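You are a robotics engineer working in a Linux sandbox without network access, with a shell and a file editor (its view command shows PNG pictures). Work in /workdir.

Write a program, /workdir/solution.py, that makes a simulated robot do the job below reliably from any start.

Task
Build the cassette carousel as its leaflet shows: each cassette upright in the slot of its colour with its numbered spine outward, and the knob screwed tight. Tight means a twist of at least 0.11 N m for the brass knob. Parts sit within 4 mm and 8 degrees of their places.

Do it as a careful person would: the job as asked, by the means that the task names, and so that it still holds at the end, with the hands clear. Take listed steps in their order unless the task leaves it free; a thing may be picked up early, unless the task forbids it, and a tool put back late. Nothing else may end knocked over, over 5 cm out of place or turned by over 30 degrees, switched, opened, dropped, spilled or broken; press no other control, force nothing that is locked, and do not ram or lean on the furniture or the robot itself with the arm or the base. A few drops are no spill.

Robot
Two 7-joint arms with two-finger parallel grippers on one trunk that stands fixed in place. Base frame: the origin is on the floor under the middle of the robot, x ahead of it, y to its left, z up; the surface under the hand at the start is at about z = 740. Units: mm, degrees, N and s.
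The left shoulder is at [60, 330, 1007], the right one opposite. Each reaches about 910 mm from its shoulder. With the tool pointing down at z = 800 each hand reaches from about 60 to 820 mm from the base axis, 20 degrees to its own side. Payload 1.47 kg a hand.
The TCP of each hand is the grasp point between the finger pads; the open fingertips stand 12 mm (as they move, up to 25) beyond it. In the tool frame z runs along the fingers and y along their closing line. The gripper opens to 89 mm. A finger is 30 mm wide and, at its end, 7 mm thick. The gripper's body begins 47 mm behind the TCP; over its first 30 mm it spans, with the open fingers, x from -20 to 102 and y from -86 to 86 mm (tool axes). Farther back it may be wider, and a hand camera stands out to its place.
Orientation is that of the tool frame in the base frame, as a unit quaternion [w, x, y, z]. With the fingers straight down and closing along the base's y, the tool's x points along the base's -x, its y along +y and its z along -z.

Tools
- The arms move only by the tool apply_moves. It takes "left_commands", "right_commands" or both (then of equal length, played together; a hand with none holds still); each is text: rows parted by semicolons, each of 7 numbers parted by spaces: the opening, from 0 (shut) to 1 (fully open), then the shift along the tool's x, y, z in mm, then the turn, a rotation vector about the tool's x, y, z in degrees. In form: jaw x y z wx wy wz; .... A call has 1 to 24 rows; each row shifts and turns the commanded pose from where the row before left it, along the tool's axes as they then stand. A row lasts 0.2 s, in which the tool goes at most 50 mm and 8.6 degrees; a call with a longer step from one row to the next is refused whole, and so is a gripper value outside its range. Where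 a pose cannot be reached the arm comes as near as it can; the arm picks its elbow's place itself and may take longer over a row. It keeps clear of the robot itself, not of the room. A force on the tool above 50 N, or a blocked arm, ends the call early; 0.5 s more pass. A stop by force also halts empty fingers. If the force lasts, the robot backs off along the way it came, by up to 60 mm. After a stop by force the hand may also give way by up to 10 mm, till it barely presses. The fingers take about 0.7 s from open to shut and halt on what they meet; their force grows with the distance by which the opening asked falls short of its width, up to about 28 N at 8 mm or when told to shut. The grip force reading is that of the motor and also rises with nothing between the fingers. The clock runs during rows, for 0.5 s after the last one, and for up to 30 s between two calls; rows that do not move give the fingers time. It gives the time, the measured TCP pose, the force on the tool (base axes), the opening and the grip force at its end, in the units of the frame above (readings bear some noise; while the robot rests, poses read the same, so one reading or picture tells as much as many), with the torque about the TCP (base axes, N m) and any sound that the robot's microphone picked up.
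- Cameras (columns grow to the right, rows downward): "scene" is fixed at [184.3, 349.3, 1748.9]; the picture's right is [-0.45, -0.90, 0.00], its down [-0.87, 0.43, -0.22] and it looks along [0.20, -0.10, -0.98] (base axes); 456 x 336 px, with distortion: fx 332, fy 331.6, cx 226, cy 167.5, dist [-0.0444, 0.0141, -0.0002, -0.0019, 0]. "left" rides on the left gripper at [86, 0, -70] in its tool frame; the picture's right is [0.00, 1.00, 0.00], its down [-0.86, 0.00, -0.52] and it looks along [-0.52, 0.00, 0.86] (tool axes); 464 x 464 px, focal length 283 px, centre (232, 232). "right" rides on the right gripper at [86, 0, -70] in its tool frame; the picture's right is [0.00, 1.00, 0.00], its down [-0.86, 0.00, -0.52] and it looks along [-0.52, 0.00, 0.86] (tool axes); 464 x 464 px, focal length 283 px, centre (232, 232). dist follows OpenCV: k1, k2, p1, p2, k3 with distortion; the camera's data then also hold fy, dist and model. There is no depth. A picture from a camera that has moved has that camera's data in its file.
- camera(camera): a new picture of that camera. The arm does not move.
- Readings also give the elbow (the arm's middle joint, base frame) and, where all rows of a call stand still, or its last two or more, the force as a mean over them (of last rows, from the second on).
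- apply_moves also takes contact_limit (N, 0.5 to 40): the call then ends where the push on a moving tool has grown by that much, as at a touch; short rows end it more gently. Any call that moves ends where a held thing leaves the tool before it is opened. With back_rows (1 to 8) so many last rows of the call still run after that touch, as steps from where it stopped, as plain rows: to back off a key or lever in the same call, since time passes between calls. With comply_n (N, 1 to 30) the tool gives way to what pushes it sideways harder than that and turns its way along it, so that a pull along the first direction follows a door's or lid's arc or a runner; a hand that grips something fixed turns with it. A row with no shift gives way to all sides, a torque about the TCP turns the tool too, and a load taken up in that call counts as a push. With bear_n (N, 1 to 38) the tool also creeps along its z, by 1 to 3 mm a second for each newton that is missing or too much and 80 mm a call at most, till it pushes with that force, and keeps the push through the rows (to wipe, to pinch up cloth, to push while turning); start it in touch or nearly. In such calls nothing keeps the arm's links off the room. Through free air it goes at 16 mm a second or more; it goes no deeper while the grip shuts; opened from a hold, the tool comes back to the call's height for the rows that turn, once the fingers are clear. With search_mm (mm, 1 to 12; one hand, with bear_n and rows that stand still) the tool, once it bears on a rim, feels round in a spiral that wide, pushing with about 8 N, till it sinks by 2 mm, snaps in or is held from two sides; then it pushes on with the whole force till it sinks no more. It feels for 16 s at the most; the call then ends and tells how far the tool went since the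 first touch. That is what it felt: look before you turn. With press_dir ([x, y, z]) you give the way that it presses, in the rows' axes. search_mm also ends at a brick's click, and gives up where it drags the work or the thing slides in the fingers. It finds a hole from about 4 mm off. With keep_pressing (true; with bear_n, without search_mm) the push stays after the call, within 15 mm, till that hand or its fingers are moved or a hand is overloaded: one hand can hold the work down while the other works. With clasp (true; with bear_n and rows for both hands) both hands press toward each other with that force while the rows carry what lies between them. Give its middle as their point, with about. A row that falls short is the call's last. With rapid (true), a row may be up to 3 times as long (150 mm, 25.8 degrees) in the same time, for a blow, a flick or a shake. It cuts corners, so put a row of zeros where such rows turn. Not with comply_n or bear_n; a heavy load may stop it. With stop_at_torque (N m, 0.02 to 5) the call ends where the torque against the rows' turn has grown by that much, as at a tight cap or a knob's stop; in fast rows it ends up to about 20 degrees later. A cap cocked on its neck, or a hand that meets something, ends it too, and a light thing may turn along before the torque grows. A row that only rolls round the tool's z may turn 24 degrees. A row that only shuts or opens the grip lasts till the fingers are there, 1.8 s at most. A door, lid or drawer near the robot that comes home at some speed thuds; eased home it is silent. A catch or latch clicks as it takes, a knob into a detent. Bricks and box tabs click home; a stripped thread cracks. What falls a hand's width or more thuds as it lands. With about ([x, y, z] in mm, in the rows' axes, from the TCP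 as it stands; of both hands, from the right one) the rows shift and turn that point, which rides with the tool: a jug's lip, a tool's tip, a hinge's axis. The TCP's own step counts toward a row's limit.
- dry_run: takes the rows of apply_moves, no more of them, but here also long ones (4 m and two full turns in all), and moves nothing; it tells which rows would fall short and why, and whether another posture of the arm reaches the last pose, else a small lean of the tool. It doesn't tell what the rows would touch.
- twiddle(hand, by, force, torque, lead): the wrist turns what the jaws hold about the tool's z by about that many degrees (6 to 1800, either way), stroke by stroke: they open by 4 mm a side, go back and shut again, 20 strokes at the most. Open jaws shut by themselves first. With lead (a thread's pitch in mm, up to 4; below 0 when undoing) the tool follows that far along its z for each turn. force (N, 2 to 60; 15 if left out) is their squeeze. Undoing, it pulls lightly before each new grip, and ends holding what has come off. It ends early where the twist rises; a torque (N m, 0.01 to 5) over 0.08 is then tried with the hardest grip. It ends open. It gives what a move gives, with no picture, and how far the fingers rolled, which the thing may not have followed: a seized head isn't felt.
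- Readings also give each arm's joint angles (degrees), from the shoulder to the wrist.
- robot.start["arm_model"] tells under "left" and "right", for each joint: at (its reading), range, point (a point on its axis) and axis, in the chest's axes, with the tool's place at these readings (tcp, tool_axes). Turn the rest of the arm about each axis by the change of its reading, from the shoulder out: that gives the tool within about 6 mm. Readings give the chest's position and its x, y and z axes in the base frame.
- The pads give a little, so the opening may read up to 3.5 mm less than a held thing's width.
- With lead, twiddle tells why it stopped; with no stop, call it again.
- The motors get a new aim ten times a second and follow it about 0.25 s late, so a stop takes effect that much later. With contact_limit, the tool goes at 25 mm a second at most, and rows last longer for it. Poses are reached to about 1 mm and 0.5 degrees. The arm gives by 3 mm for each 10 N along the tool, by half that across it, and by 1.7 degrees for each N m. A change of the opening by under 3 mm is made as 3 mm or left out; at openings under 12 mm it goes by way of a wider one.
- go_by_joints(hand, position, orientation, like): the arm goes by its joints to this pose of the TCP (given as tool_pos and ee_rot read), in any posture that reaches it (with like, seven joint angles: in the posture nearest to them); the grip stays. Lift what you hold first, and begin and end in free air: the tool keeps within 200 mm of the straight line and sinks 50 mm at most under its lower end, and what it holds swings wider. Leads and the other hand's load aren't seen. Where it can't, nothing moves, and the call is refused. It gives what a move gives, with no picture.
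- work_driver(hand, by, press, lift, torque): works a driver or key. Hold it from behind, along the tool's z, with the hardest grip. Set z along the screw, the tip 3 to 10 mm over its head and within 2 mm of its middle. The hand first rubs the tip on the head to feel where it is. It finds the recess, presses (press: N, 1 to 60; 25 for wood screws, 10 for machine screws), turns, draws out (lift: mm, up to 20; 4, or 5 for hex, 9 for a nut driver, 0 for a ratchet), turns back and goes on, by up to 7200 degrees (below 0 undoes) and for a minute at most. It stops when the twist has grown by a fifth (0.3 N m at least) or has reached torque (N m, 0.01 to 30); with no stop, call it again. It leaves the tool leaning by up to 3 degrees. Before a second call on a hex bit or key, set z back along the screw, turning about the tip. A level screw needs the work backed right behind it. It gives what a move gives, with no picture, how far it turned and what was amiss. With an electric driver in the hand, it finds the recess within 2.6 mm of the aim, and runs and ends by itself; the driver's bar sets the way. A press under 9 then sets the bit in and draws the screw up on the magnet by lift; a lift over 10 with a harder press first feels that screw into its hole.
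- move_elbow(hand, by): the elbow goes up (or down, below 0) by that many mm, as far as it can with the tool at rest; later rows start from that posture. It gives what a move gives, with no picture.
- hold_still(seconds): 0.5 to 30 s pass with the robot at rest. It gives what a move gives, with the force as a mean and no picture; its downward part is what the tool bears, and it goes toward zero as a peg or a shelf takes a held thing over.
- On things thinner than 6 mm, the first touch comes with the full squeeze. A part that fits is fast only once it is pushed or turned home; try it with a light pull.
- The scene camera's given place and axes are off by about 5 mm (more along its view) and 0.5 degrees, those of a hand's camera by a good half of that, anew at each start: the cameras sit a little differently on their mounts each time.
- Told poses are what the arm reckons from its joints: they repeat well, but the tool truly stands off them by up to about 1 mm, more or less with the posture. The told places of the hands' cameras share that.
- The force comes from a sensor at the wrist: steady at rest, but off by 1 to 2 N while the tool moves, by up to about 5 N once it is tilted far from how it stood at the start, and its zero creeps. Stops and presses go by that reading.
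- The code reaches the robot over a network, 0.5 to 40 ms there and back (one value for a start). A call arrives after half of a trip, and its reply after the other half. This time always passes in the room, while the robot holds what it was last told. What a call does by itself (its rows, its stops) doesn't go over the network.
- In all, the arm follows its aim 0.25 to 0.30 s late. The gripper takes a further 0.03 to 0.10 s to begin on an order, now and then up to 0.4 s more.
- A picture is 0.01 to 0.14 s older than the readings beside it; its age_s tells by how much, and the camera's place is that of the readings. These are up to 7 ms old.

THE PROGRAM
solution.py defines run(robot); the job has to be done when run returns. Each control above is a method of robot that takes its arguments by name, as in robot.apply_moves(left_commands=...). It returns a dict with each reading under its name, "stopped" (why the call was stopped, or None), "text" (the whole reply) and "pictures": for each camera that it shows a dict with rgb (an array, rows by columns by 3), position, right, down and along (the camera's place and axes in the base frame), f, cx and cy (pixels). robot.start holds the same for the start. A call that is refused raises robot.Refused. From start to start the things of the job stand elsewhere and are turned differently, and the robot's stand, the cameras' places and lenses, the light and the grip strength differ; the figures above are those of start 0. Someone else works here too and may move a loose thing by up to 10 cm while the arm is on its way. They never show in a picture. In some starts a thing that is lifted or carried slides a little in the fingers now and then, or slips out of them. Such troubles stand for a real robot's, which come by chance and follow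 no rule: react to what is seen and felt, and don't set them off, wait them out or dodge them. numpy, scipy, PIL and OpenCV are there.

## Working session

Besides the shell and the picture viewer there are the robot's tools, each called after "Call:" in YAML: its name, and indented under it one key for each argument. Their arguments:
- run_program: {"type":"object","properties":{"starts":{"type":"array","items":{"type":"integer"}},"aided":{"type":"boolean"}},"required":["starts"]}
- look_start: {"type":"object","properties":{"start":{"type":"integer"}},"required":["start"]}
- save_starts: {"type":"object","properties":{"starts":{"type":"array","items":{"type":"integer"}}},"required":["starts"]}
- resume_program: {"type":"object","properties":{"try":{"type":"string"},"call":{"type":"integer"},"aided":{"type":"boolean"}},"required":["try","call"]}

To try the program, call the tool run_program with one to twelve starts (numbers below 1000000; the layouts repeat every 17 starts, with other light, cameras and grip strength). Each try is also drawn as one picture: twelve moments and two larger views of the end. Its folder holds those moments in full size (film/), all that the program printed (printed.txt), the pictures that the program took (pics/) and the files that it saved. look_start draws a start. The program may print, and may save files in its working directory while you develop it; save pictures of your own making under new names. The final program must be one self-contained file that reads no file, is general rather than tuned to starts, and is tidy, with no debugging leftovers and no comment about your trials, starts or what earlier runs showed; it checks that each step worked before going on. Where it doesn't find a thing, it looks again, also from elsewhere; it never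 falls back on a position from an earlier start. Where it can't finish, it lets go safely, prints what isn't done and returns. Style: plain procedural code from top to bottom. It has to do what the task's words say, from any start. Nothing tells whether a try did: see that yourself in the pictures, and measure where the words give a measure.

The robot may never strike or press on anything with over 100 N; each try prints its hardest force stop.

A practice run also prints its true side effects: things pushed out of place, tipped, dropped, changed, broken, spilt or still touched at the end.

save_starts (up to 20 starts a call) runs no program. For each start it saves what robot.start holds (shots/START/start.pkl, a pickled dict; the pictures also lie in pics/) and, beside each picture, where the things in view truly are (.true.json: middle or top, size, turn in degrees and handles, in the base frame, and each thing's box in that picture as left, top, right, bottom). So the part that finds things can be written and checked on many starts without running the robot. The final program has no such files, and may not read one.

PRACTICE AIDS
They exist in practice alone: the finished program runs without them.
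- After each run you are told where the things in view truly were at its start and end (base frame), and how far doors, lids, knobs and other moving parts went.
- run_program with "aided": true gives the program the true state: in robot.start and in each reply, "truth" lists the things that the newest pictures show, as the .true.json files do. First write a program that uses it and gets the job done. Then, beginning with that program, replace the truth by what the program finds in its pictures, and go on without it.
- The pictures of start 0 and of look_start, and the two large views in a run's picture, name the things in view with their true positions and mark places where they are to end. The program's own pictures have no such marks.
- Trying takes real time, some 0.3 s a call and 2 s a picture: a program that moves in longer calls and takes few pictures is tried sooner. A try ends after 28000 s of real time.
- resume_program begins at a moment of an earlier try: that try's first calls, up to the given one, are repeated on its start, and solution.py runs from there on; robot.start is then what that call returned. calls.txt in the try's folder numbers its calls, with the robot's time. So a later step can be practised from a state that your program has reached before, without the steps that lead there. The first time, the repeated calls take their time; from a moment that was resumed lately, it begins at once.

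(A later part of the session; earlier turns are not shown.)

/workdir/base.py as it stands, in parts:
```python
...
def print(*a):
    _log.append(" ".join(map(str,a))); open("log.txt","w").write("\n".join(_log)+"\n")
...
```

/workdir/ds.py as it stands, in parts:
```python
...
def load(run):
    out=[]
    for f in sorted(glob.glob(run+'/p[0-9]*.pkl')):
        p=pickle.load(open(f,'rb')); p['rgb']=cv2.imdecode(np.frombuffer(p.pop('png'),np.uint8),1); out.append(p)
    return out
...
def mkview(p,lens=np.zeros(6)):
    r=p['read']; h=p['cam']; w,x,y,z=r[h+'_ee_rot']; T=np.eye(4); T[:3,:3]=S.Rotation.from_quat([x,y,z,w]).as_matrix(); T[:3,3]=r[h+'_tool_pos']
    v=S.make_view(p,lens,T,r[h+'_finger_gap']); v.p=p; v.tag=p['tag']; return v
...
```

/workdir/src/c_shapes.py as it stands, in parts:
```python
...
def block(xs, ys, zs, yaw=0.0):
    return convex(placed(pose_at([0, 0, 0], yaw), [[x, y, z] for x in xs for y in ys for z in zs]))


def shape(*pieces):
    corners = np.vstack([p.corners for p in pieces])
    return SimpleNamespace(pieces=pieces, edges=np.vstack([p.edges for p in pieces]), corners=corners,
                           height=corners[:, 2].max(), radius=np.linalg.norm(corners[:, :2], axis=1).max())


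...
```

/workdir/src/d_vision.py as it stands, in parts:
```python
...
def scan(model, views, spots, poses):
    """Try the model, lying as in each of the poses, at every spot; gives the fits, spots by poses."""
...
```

View /workdir/v/bad10.png

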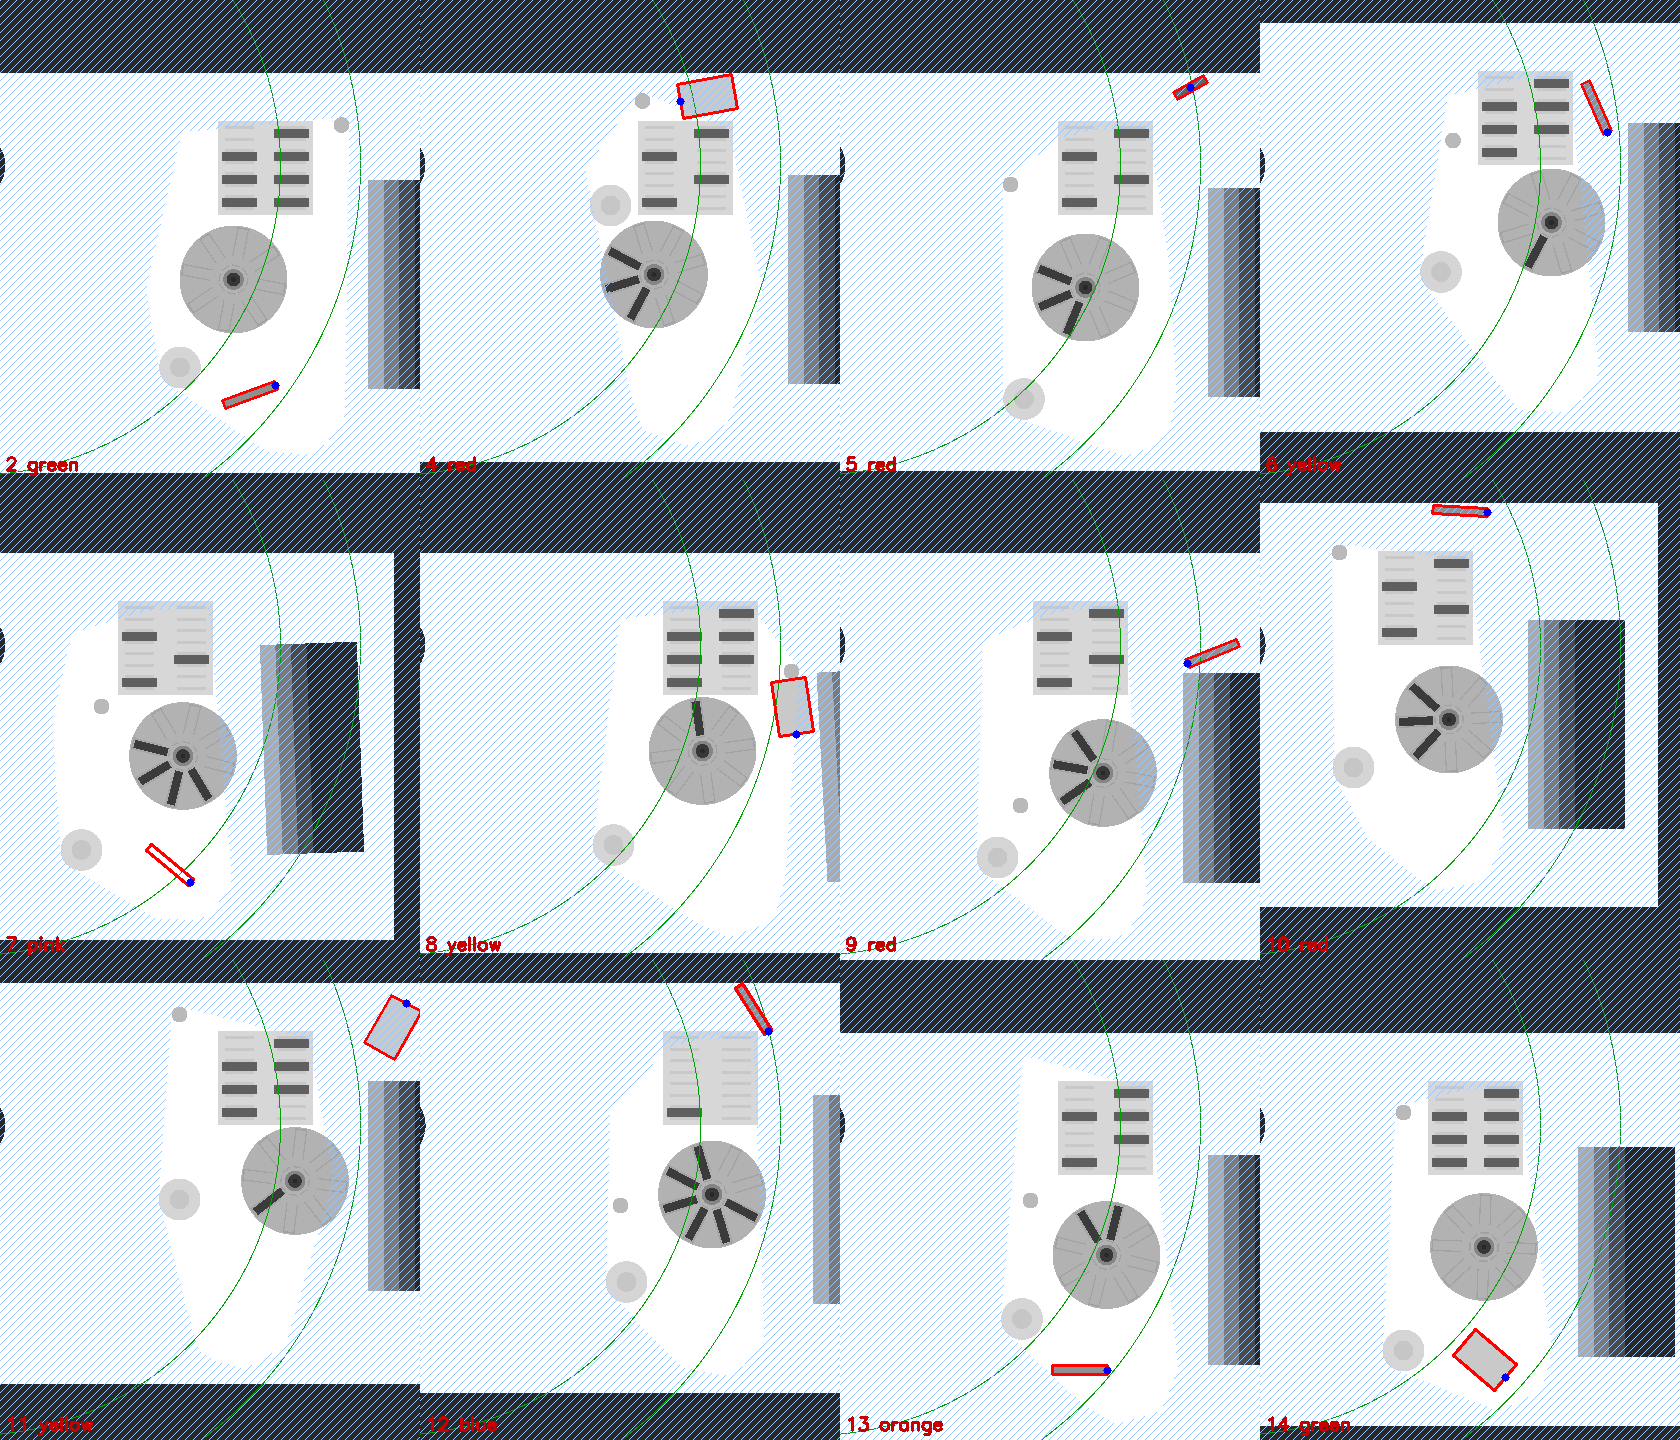

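```bash
cd /workdir && ls shots/0 shots/0/pics && python3 - <<'E'
import cv2,numpy as np,glob
ims=[cv2.imread(glob.glob(f'shots/{k}/pics/*scene.png')[0]) for k in range(17)]
for k,i in enumerate(ims): cv2.putText(i,str(k),(5,25),0,.8,(0,0,255),2)
ims+= [ims[0]*0]*3
cv2.imwrite('v/m.png',np.vstack([np.hstack(ims[i:i+4]) for i in range(0,16,4)]))
E
cat t8.py | head -30; cat ds.py
```

```text
shots/0:
pics
start.pkl

shots/0/pics:
000_left.json
000_left.png
000_left.true.json
000_right.json
000_right.png
000_right.true.json
000_scene.json
000_scene.png
000_scene.true.json
from ds import *
import time
S.log=lambda *a: print(*[np.round(v,2) if not isinstance(v,str) else v for v in a])
ims=[]
for r,n in (('026_start1','orange'),('026_start2','purple'),('027_start12','teal'),('027_start5','pink')):
    P=load('runs/'+r); L=[k for k,p in enumerate(P) if n in p['job']['lost']]; j=P[L[-1]]['job']; job=S.SimpleNamespace(**j)
    O=[mkview(p,j['lens']) for p in P[:6]]; j0=[p for p in P if 'knob' in p['job']['poses']][0]['job']['poses']
    tints={c:S.tint_of(O,j0[c],(-28,-5,109),(28,5,109)) for c in S.SLOTS}; tints['table']=S.tint_at(O,S.grid(j0['teal'][:2,3]-[100,400],j0['teal'][:2,3]+100,20)).mean()

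    V=[mkview(P[k],j['lens']) for k in (L[2],L[-2],L[-1])]
    others=[(S.SHAPES[o],S.pose_of(job,o)) for o in job.poses if o!=n]
    alike=[(S.shape(*S.trough(0),S.block((27,104),(-10,10),(3,8))),S.spun(S.pose_of(job,'platter'),45*S.SLOTS.index(n)))]
    t=time.time(); maps=[S.colour_maps(v,tints,n,others,alike) for v in V]
    tr=truth(P[L[-1]])[n]
    fit,pose=S.fit_cassette(V,maps,np.array(tr['centre'])+[12,-15,10],[o for o in others if np.linalg.norm(o[1][:2,3]-tr['centre'][:2])<200])
    print(fit,tr['centre'],tr['tilt'],pose[:3,:3].round(1).tolist(),time.time()-t)
    ims+=[draw(V[1],[(S.CASSETTE,pose)],1),(np.clip(maps[1][...,:3],0,1)*255).astype(np.uint8)]
show(ims,4)
import pickle,glob,cv2,numpy as np
def load(run):
    out=[]
    for f in sorted(glob.glob(run+'/p[0-9]*.pkl')):
        p=pickle.load(open(f,'rb')); p['rgb']=cv2.imdecode(np.frombuffer(p.pop('png'),np.uint8),1); out.append(p)
    return out
def short(n): return n.replace('carousel ','').replace('brass ','').split()[0]
def truth(p): return {short(a['name']):a for a in p['truth'] or []}
def mont(ims,n):
    h=max(i.shape[0] for i in ims);w=max(i.shape[1] for i in ims)
    o=np.zeros((h*((len(ims)+n-1)//n),w*n,3),np.uint8)
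    for k,i in enumerate(ims): o[k//n*h:k//n*h+i.shape[0],k%n*w:k%n*w+i.shape[1]]=i
    return o
def show(ims,n,name='m'): cv2.imwrite(f'/workdir/v/{name}.png',mont(ims,n)[:,:,::-1])
def proj(p,X):
    d=np.asarray(X,float)-p['position']; z=d@p['along']; return np.stack([p['cx']+p['f']*(d@p['right'])/z,p['cy']+p['f']*(d@p['down'])/z],-1)-.5
import solution as S
def mkview(p,lens=np.zeros(6)):
    r=p['read']; h=p['cam']; w,x,y,z=r[h+'_ee_rot']; T=np.eye(4); T[:3,:3]=S.Rotation.from_quat([x,y,z,w]).as_matrix(); T[:3,3]=r[h+'_tool_pos']
    v=S.make_view(p,lens,T,r[h+'_finger_gap']); v.p=p; v.tag=p['tag']; return v
def tpose(a):
    n=short(a['name']); yaw=a['yaw']-90
    return S.pose_at([a['centre'][0],a['centre'][1],a['foot_top_z'][0]],yaw)
def draw(v,items,z=2,base=None,blockers=()):
    im=cv2.resize(v.p['rgb'] if base is None else base,None,fx=z,fy=z,interpolation=cv2.INTER_CUBIC)
    for m,pose in items:
        pts,w=S.outline(m,pose,v,blockers)
        for u in (S.project(v,pts)+.5)*z-.5:
            if abs(u).max()<5000: cv2.circle(im,(int(round(u[0]*16)),int(round(u[1]*16))),14,(0,255,0),-1,cv2.LINE_AA,4)
    return im
```

View /workdir/v/m.png

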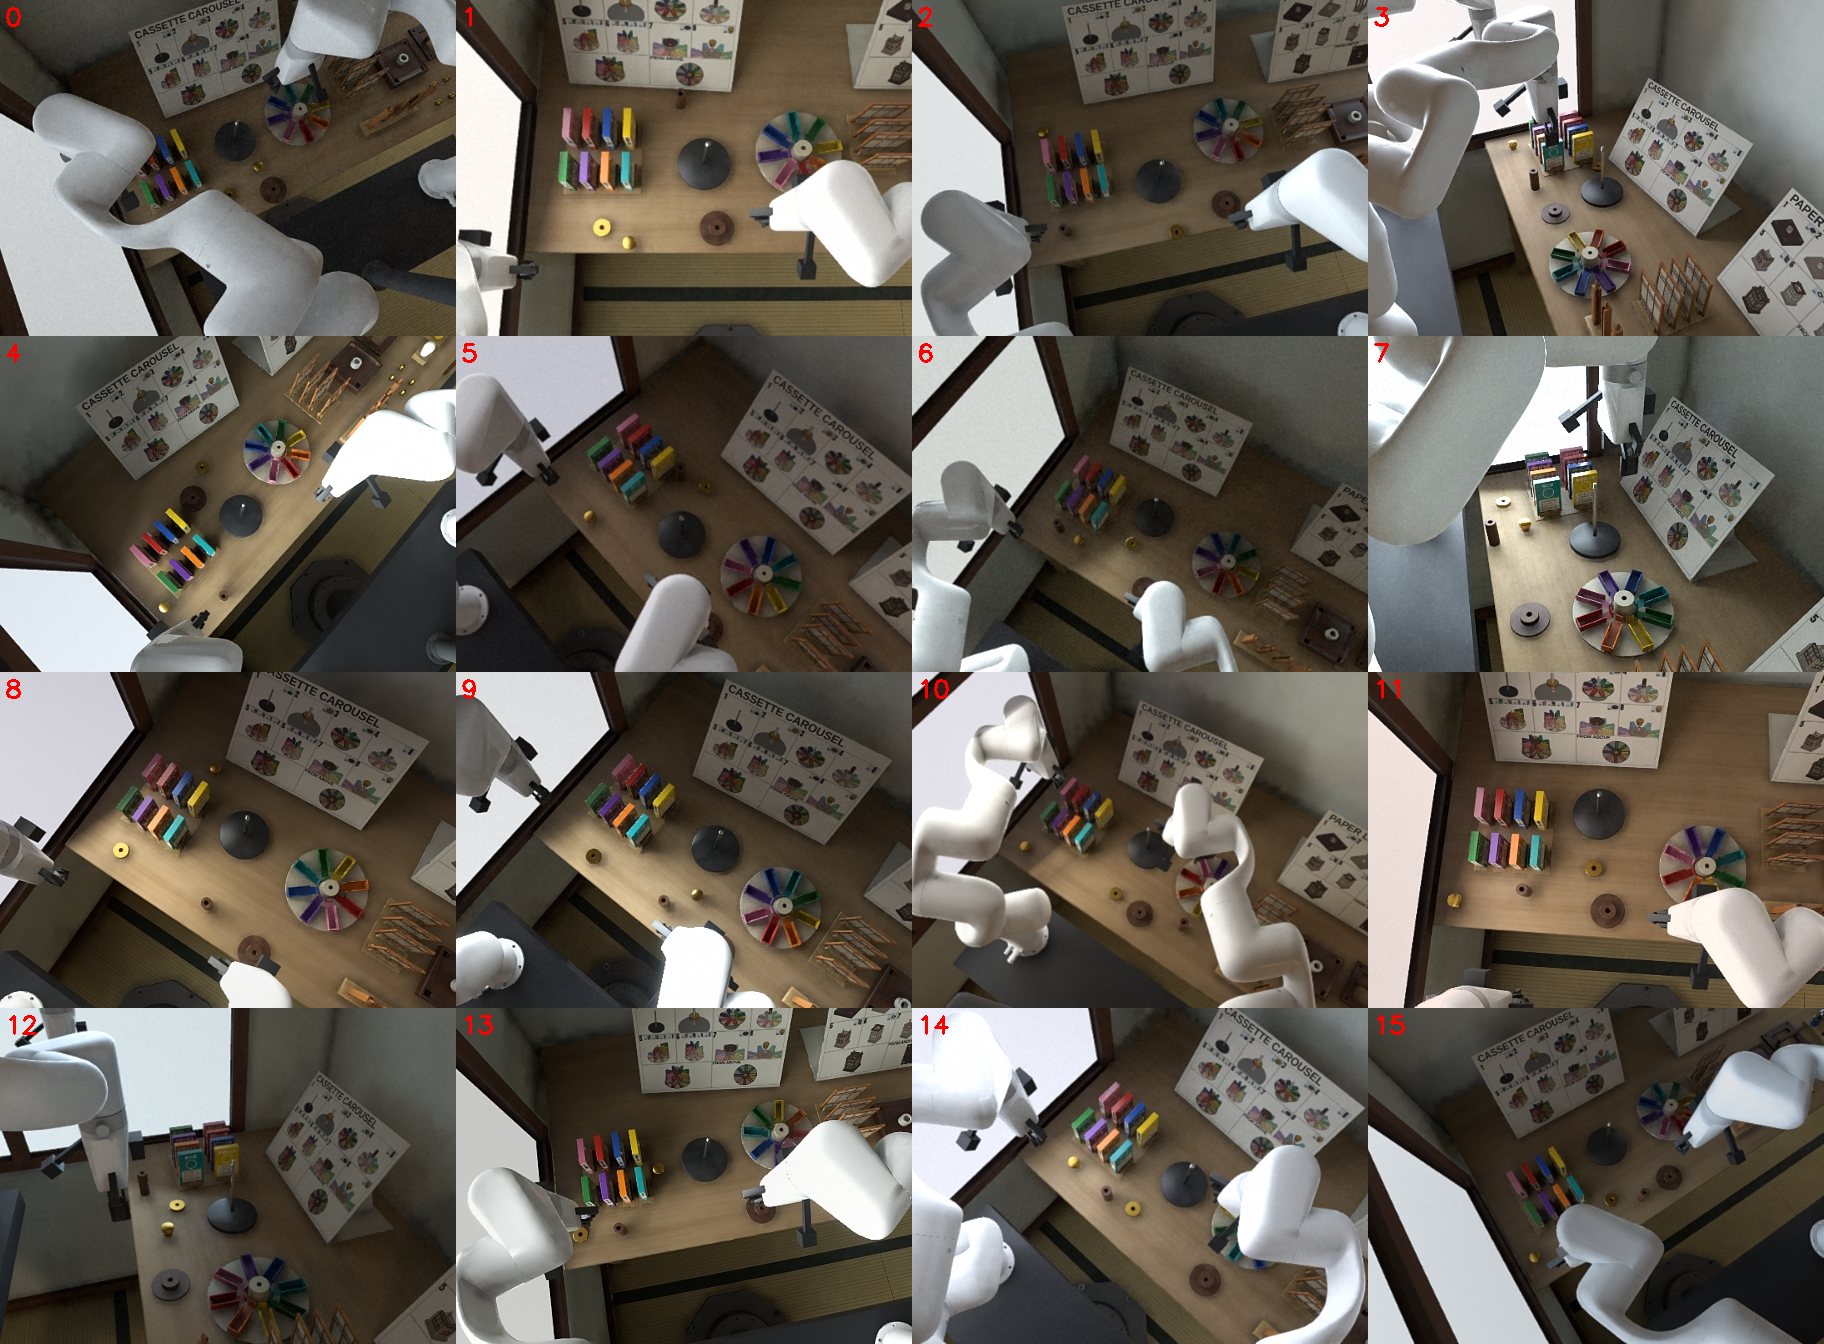

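```bash
cd /workdir && for d in runs/02[567]_start*; do grep -n -m3 -E "left the fingers|DROP" $d/log.txt | sed "s|^|$d |" | cut -c1-160; done; for r in 026_start1 026_start2 027_start12 027_start5; do echo == $r; n=$(grep -n -m1 -E "left the fingers|DROP" runs/$r/log.txt | cut -d: -f1); sed -n "$((n-5)),$((n+3))p" runs/$r/log.txt | cut -c1-190; done
```

```text
runs/025_start7 286:STOPPED the blue left the fingers
runs/026_start1 44:TROUBLE the bearing left the fingers
runs/026_start1 52:DROP bearing from [525.5 370.  874.8] to ([517.0, 370.0, 745.0], -7.0, 0, [740.0, 751.0])
runs/026_start1 218:TROUBLE the orange left the fingers
runs/026_start2 208:TROUBLE the purple left the fingers
runs/026_start2 216:DROP purple from [596.5 347.7 956.6] to ([867.0, 379.0, 748.0], -145.0, 90, [740.0, 757.0])
runs/027_start12 51:TROUBLE the bearing left the fingers
runs/027_start12 59:DROP bearing from [590.2 264.8 759.7] to ([590.0, 263.0, 745.0], -11.0, 0, [740.0, 751.0])
runs/027_start12 326:TROUBLE the teal left the fingers
runs/027_start5 209:TROUBLE the pink left the fingers
runs/027_start5 217:DROP pink from [702.2 392.7 884.6] to ([668.0, 356.0, 784.0], -70.0, 61, [744.0, 823.0])
== 026_start1
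  relocate bearing 1.17 [525.1 370.4 740. ] 0.48 moved [ 0.5  -0.14]
  pic 14 call 85 foot [682.0, 126.0, 831.0] y112.0 t0 z[740.0, 922.0]
  picked bearing [525.1 370.4 765.6  70.    0. ] gap 41.6 fit 1.05 grip [-0.6  0.4 25.7] moved [-0.11 -0.65]
  travel [524.3 370.6 777.5  70.   -0.1] to [682.2 126.4 969.7 100.   -0.2] up 937.5 via 0 cost 8. least 20.5
    ! apply_moves call 88  the held thing left the tool; the commanded  [-0.1  0.1  0.3]
TROUBLE the bearing left the fingers
  pic 15 call 89 foot [682.0, 126.0, 831.0] y112.0 t0 z[740.0, 922.0]
  travel [525.  370.3 999.9  70.   -0.2] to [ 525.5  354.  1017.9  270.    20. ] up 999.9 via 0 cost 0. least 62.7
  pic 16 call 96 foot [682.0, 126.0, 831.0] y112.0 t0 z[740.0, 922.0]
== 026_start2
  relocate purple 1.21 [597.5 347.9 744. ] 179.5 moved [ 0.09 -0.89]
  pic 41 call 337 foot [586.0, 102.0, 831.0] y-112.0 t0 z[740.0, 922.0]
  picked purple [597.5 347.9 851.3 359.5   0. ] gap 16.8 fit 1.21 grip [ -0.4   0.9 107.5] moved [-0.12  0.08]
  travel [598.1 348.2 863.4  -0.5  -0.1] to [ 539.3  149.  1014.5  -44.2   -0. ] up 1063.4 via 0 cost 10. least 41.9
    ! apply_moves call 340  the held thing left the tool; the commanded  [ 0.  -0.1 -0.2]
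TROUBLE the purple left the fingers
  pic 42 call 341 foot [586.0, 102.0, 831.0] y-112.0 t0 z[740.0, 922.0]
  travel [ 596.7  348.8 1064.1   -0.3    0.1] to [ 593.8  332.  1017.9  260.    20. ] up 1064.1 via 0 cost 16.8 least 36.8
  pic 43 call 347 foot [586.0, 102.0, 831.0] y-112.0 t0 z[740.0, 922.0]
== 027_start12
  relocate bearing 1.18 [590.7 264.9 740. ] 0.33 moved [0.99 1.  ]
  pic 22 call 96 foot [708.0, 197.0, 831.0] y147.0 t0 z[740.0, 922.0]
  picked bearing [590.7 264.9 765.6  20.    0. ] gap 41.3 fit 1.07 grip [-0.4 -0.3 25.9] moved [-0.58 -0.13]
  travel [590.2 264.6 777.5  19.9   0.1] to [708.6 197.1 969.9 340.    0.4] up 957.5 via 0 cost 9. least 20.5
    ! apply_moves call 99  the held thing left the tool; the commanded  [0.1 0.1 0.2]
TROUBLE the bearing left the fingers
  pic 23 call 100 foot [708.0, 197.0, 831.0] y147.0 t0 z[740.0, 922.0]
  travel [589.5 264.5 999.8  19.9   0.1] to [ 584.7  249.7 1017.9  250.    20. ] up 999.8 via 0 cost 0. least 131.1
  pic 24 call 107 foot [708.0, 197.0, 831.0] y147.0 t0 z[740.0, 922.0]
== 027_start5
  relocate pink 1.17 [702.1 393.5 744. ] 179.9 moved [0.3  0.38]
  pic 42 call 331 foot [610.0, 86.0, 831.0] y-171.0 t0 z[740.0, 922.0]
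  picked pink [702.1 393.5 851.3 359.9   0. ] gap 16.8 fit 1. grip [ -0.8   0.6 108.7] moved [-0.04 -1.01]
  travel [702.1 393.5 864.3  -0.1   0.1] to [ 599.5  150.2 1015.7  279.5    0.2] up 1044.3 via 0 cost 10. least 41.7
    ! apply_moves call 334  the held thing left the tool; the commanded  [0.2 0.2 0. ]
TROUBLE the pink left the fingers
  pic 43 call 335 foot [610.0, 86.0, 831.0] y-171.0 t0 z[740.0, 922.0]
  travel [702.5 393.6 999.4  -0.1   0.1] to [ 702.2  328.7 1010.9  270.    10. ] up 999.4 via 0 cost 0. least 67.5
  pic 44 call 341 foot [610.0, 86.0, 831.0] y-171.0 t0 z[740.0, 922.0]
```

```bash
cd /workdir && cat > t9.py <<'E'
from ds import *
import sys
S.log=lambda *a:None
ims=[]
for d in sorted(glob.glob('runs/02[67]_start*')):
    P=load(d); js=[p['job'] for p in P if 'knob' in p['job']['poses']]
    if not js: continue
    j=js[0]; rack=np.mean([j['poses'][c][:3,3] for c in S.SLOTS],0)
    V=[mkview(p,j['lens']) for p in P[:6]]
    out=[]
    for dy in (-100,-350):
        xs=np.arange(-300,-170,1.); best=[]
        m=S.shape(S.block((0,200),(-120,120),(-.1,0))); m.edges=m.edges[m.edges[:,0,0]<.1]
        sp=np.c_[rack[0]+xs,0*xs+rack[1]+dy,0*xs+740]
        f=S.scan(m,V,sp,[np.eye(4)])[:,0]; out.append((xs[f.argmax()],round(f.max(),2)))
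    print(d[5:],rack.round(),out, 'platter dy',round(j['poses']['platter'][1,3]-rack[1]))
E
python3 t9.py
```

```text
026_start1 [700. 375. 744.] [(np.float64(-234.0), np.float64(0.61)), (np.float64(-234.0), np.float64(0.71))] platter dy -488
026_start2 [649. 326. 744.] [(np.float64(-234.0), np.float64(0.55)), (np.float64(-234.0), np.float64(0.48))] platter dy -471
026_start3 [602. 325. 744.] [(np.float64(-234.0), np.float64(0.59)), (np.float64(-235.0), np.float64(0.61))] platter dy -472
027_start10 [450. 426. 744.] [(np.float64(-233.0), np.float64(0.42)), (np.float64(-233.0), np.float64(0.51))] platter dy -479
027_start11 [650. 426. 744.] [(np.float64(-234.0), np.float64(0.64)), (np.float64(-233.0), np.float64(0.66))] platter dy -473
027_start12 [700. 425. 744.] [(np.float64(-233.0), np.float64(0.61)), (np.float64(-234.0), np.float64(0.74))] platter dy -490
027_start13 [649. 325. 744.] [(np.float64(-234.0), np.float64(0.67)), (np.float64(-235.0), np.float64(0.65))] platter dy -482
027_start14 [550. 326. 744.] [(np.float64(-234.0), np.float64(0.49)), (np.float64(-234.0), np.float64(0.46))] platter dy -456
027_start4 [649. 326. 744.] [(np.float64(-234.0), np.float64(0.71)), (np.float64(-234.0), np.float64(0.71))] platter dy -447
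027_start5 [650. 324. 744.] [(np.float64(-234.0), np.float64(0.65)), (np.float64(-235.0), np.float64(0.57))] platter dy -467
027_start6 [649. 425. 744.] [(np.float64(-234.0), np.float64(0.56)), (np.float64(-234.0), np.float64(0.7))] platter dy -487
027_start8 [700. 327. 744.] [(np.float64(-234.0), np.float64(0.8)), (np.float64(-234.0), np.float64(0.7))] platter dy -470
027_start9 [601. 324. 744.] [(np.float64(-235.0), np.float64(0.64)), (np.float64(-235.0), np.float64(0.66))] platter dy -483
```

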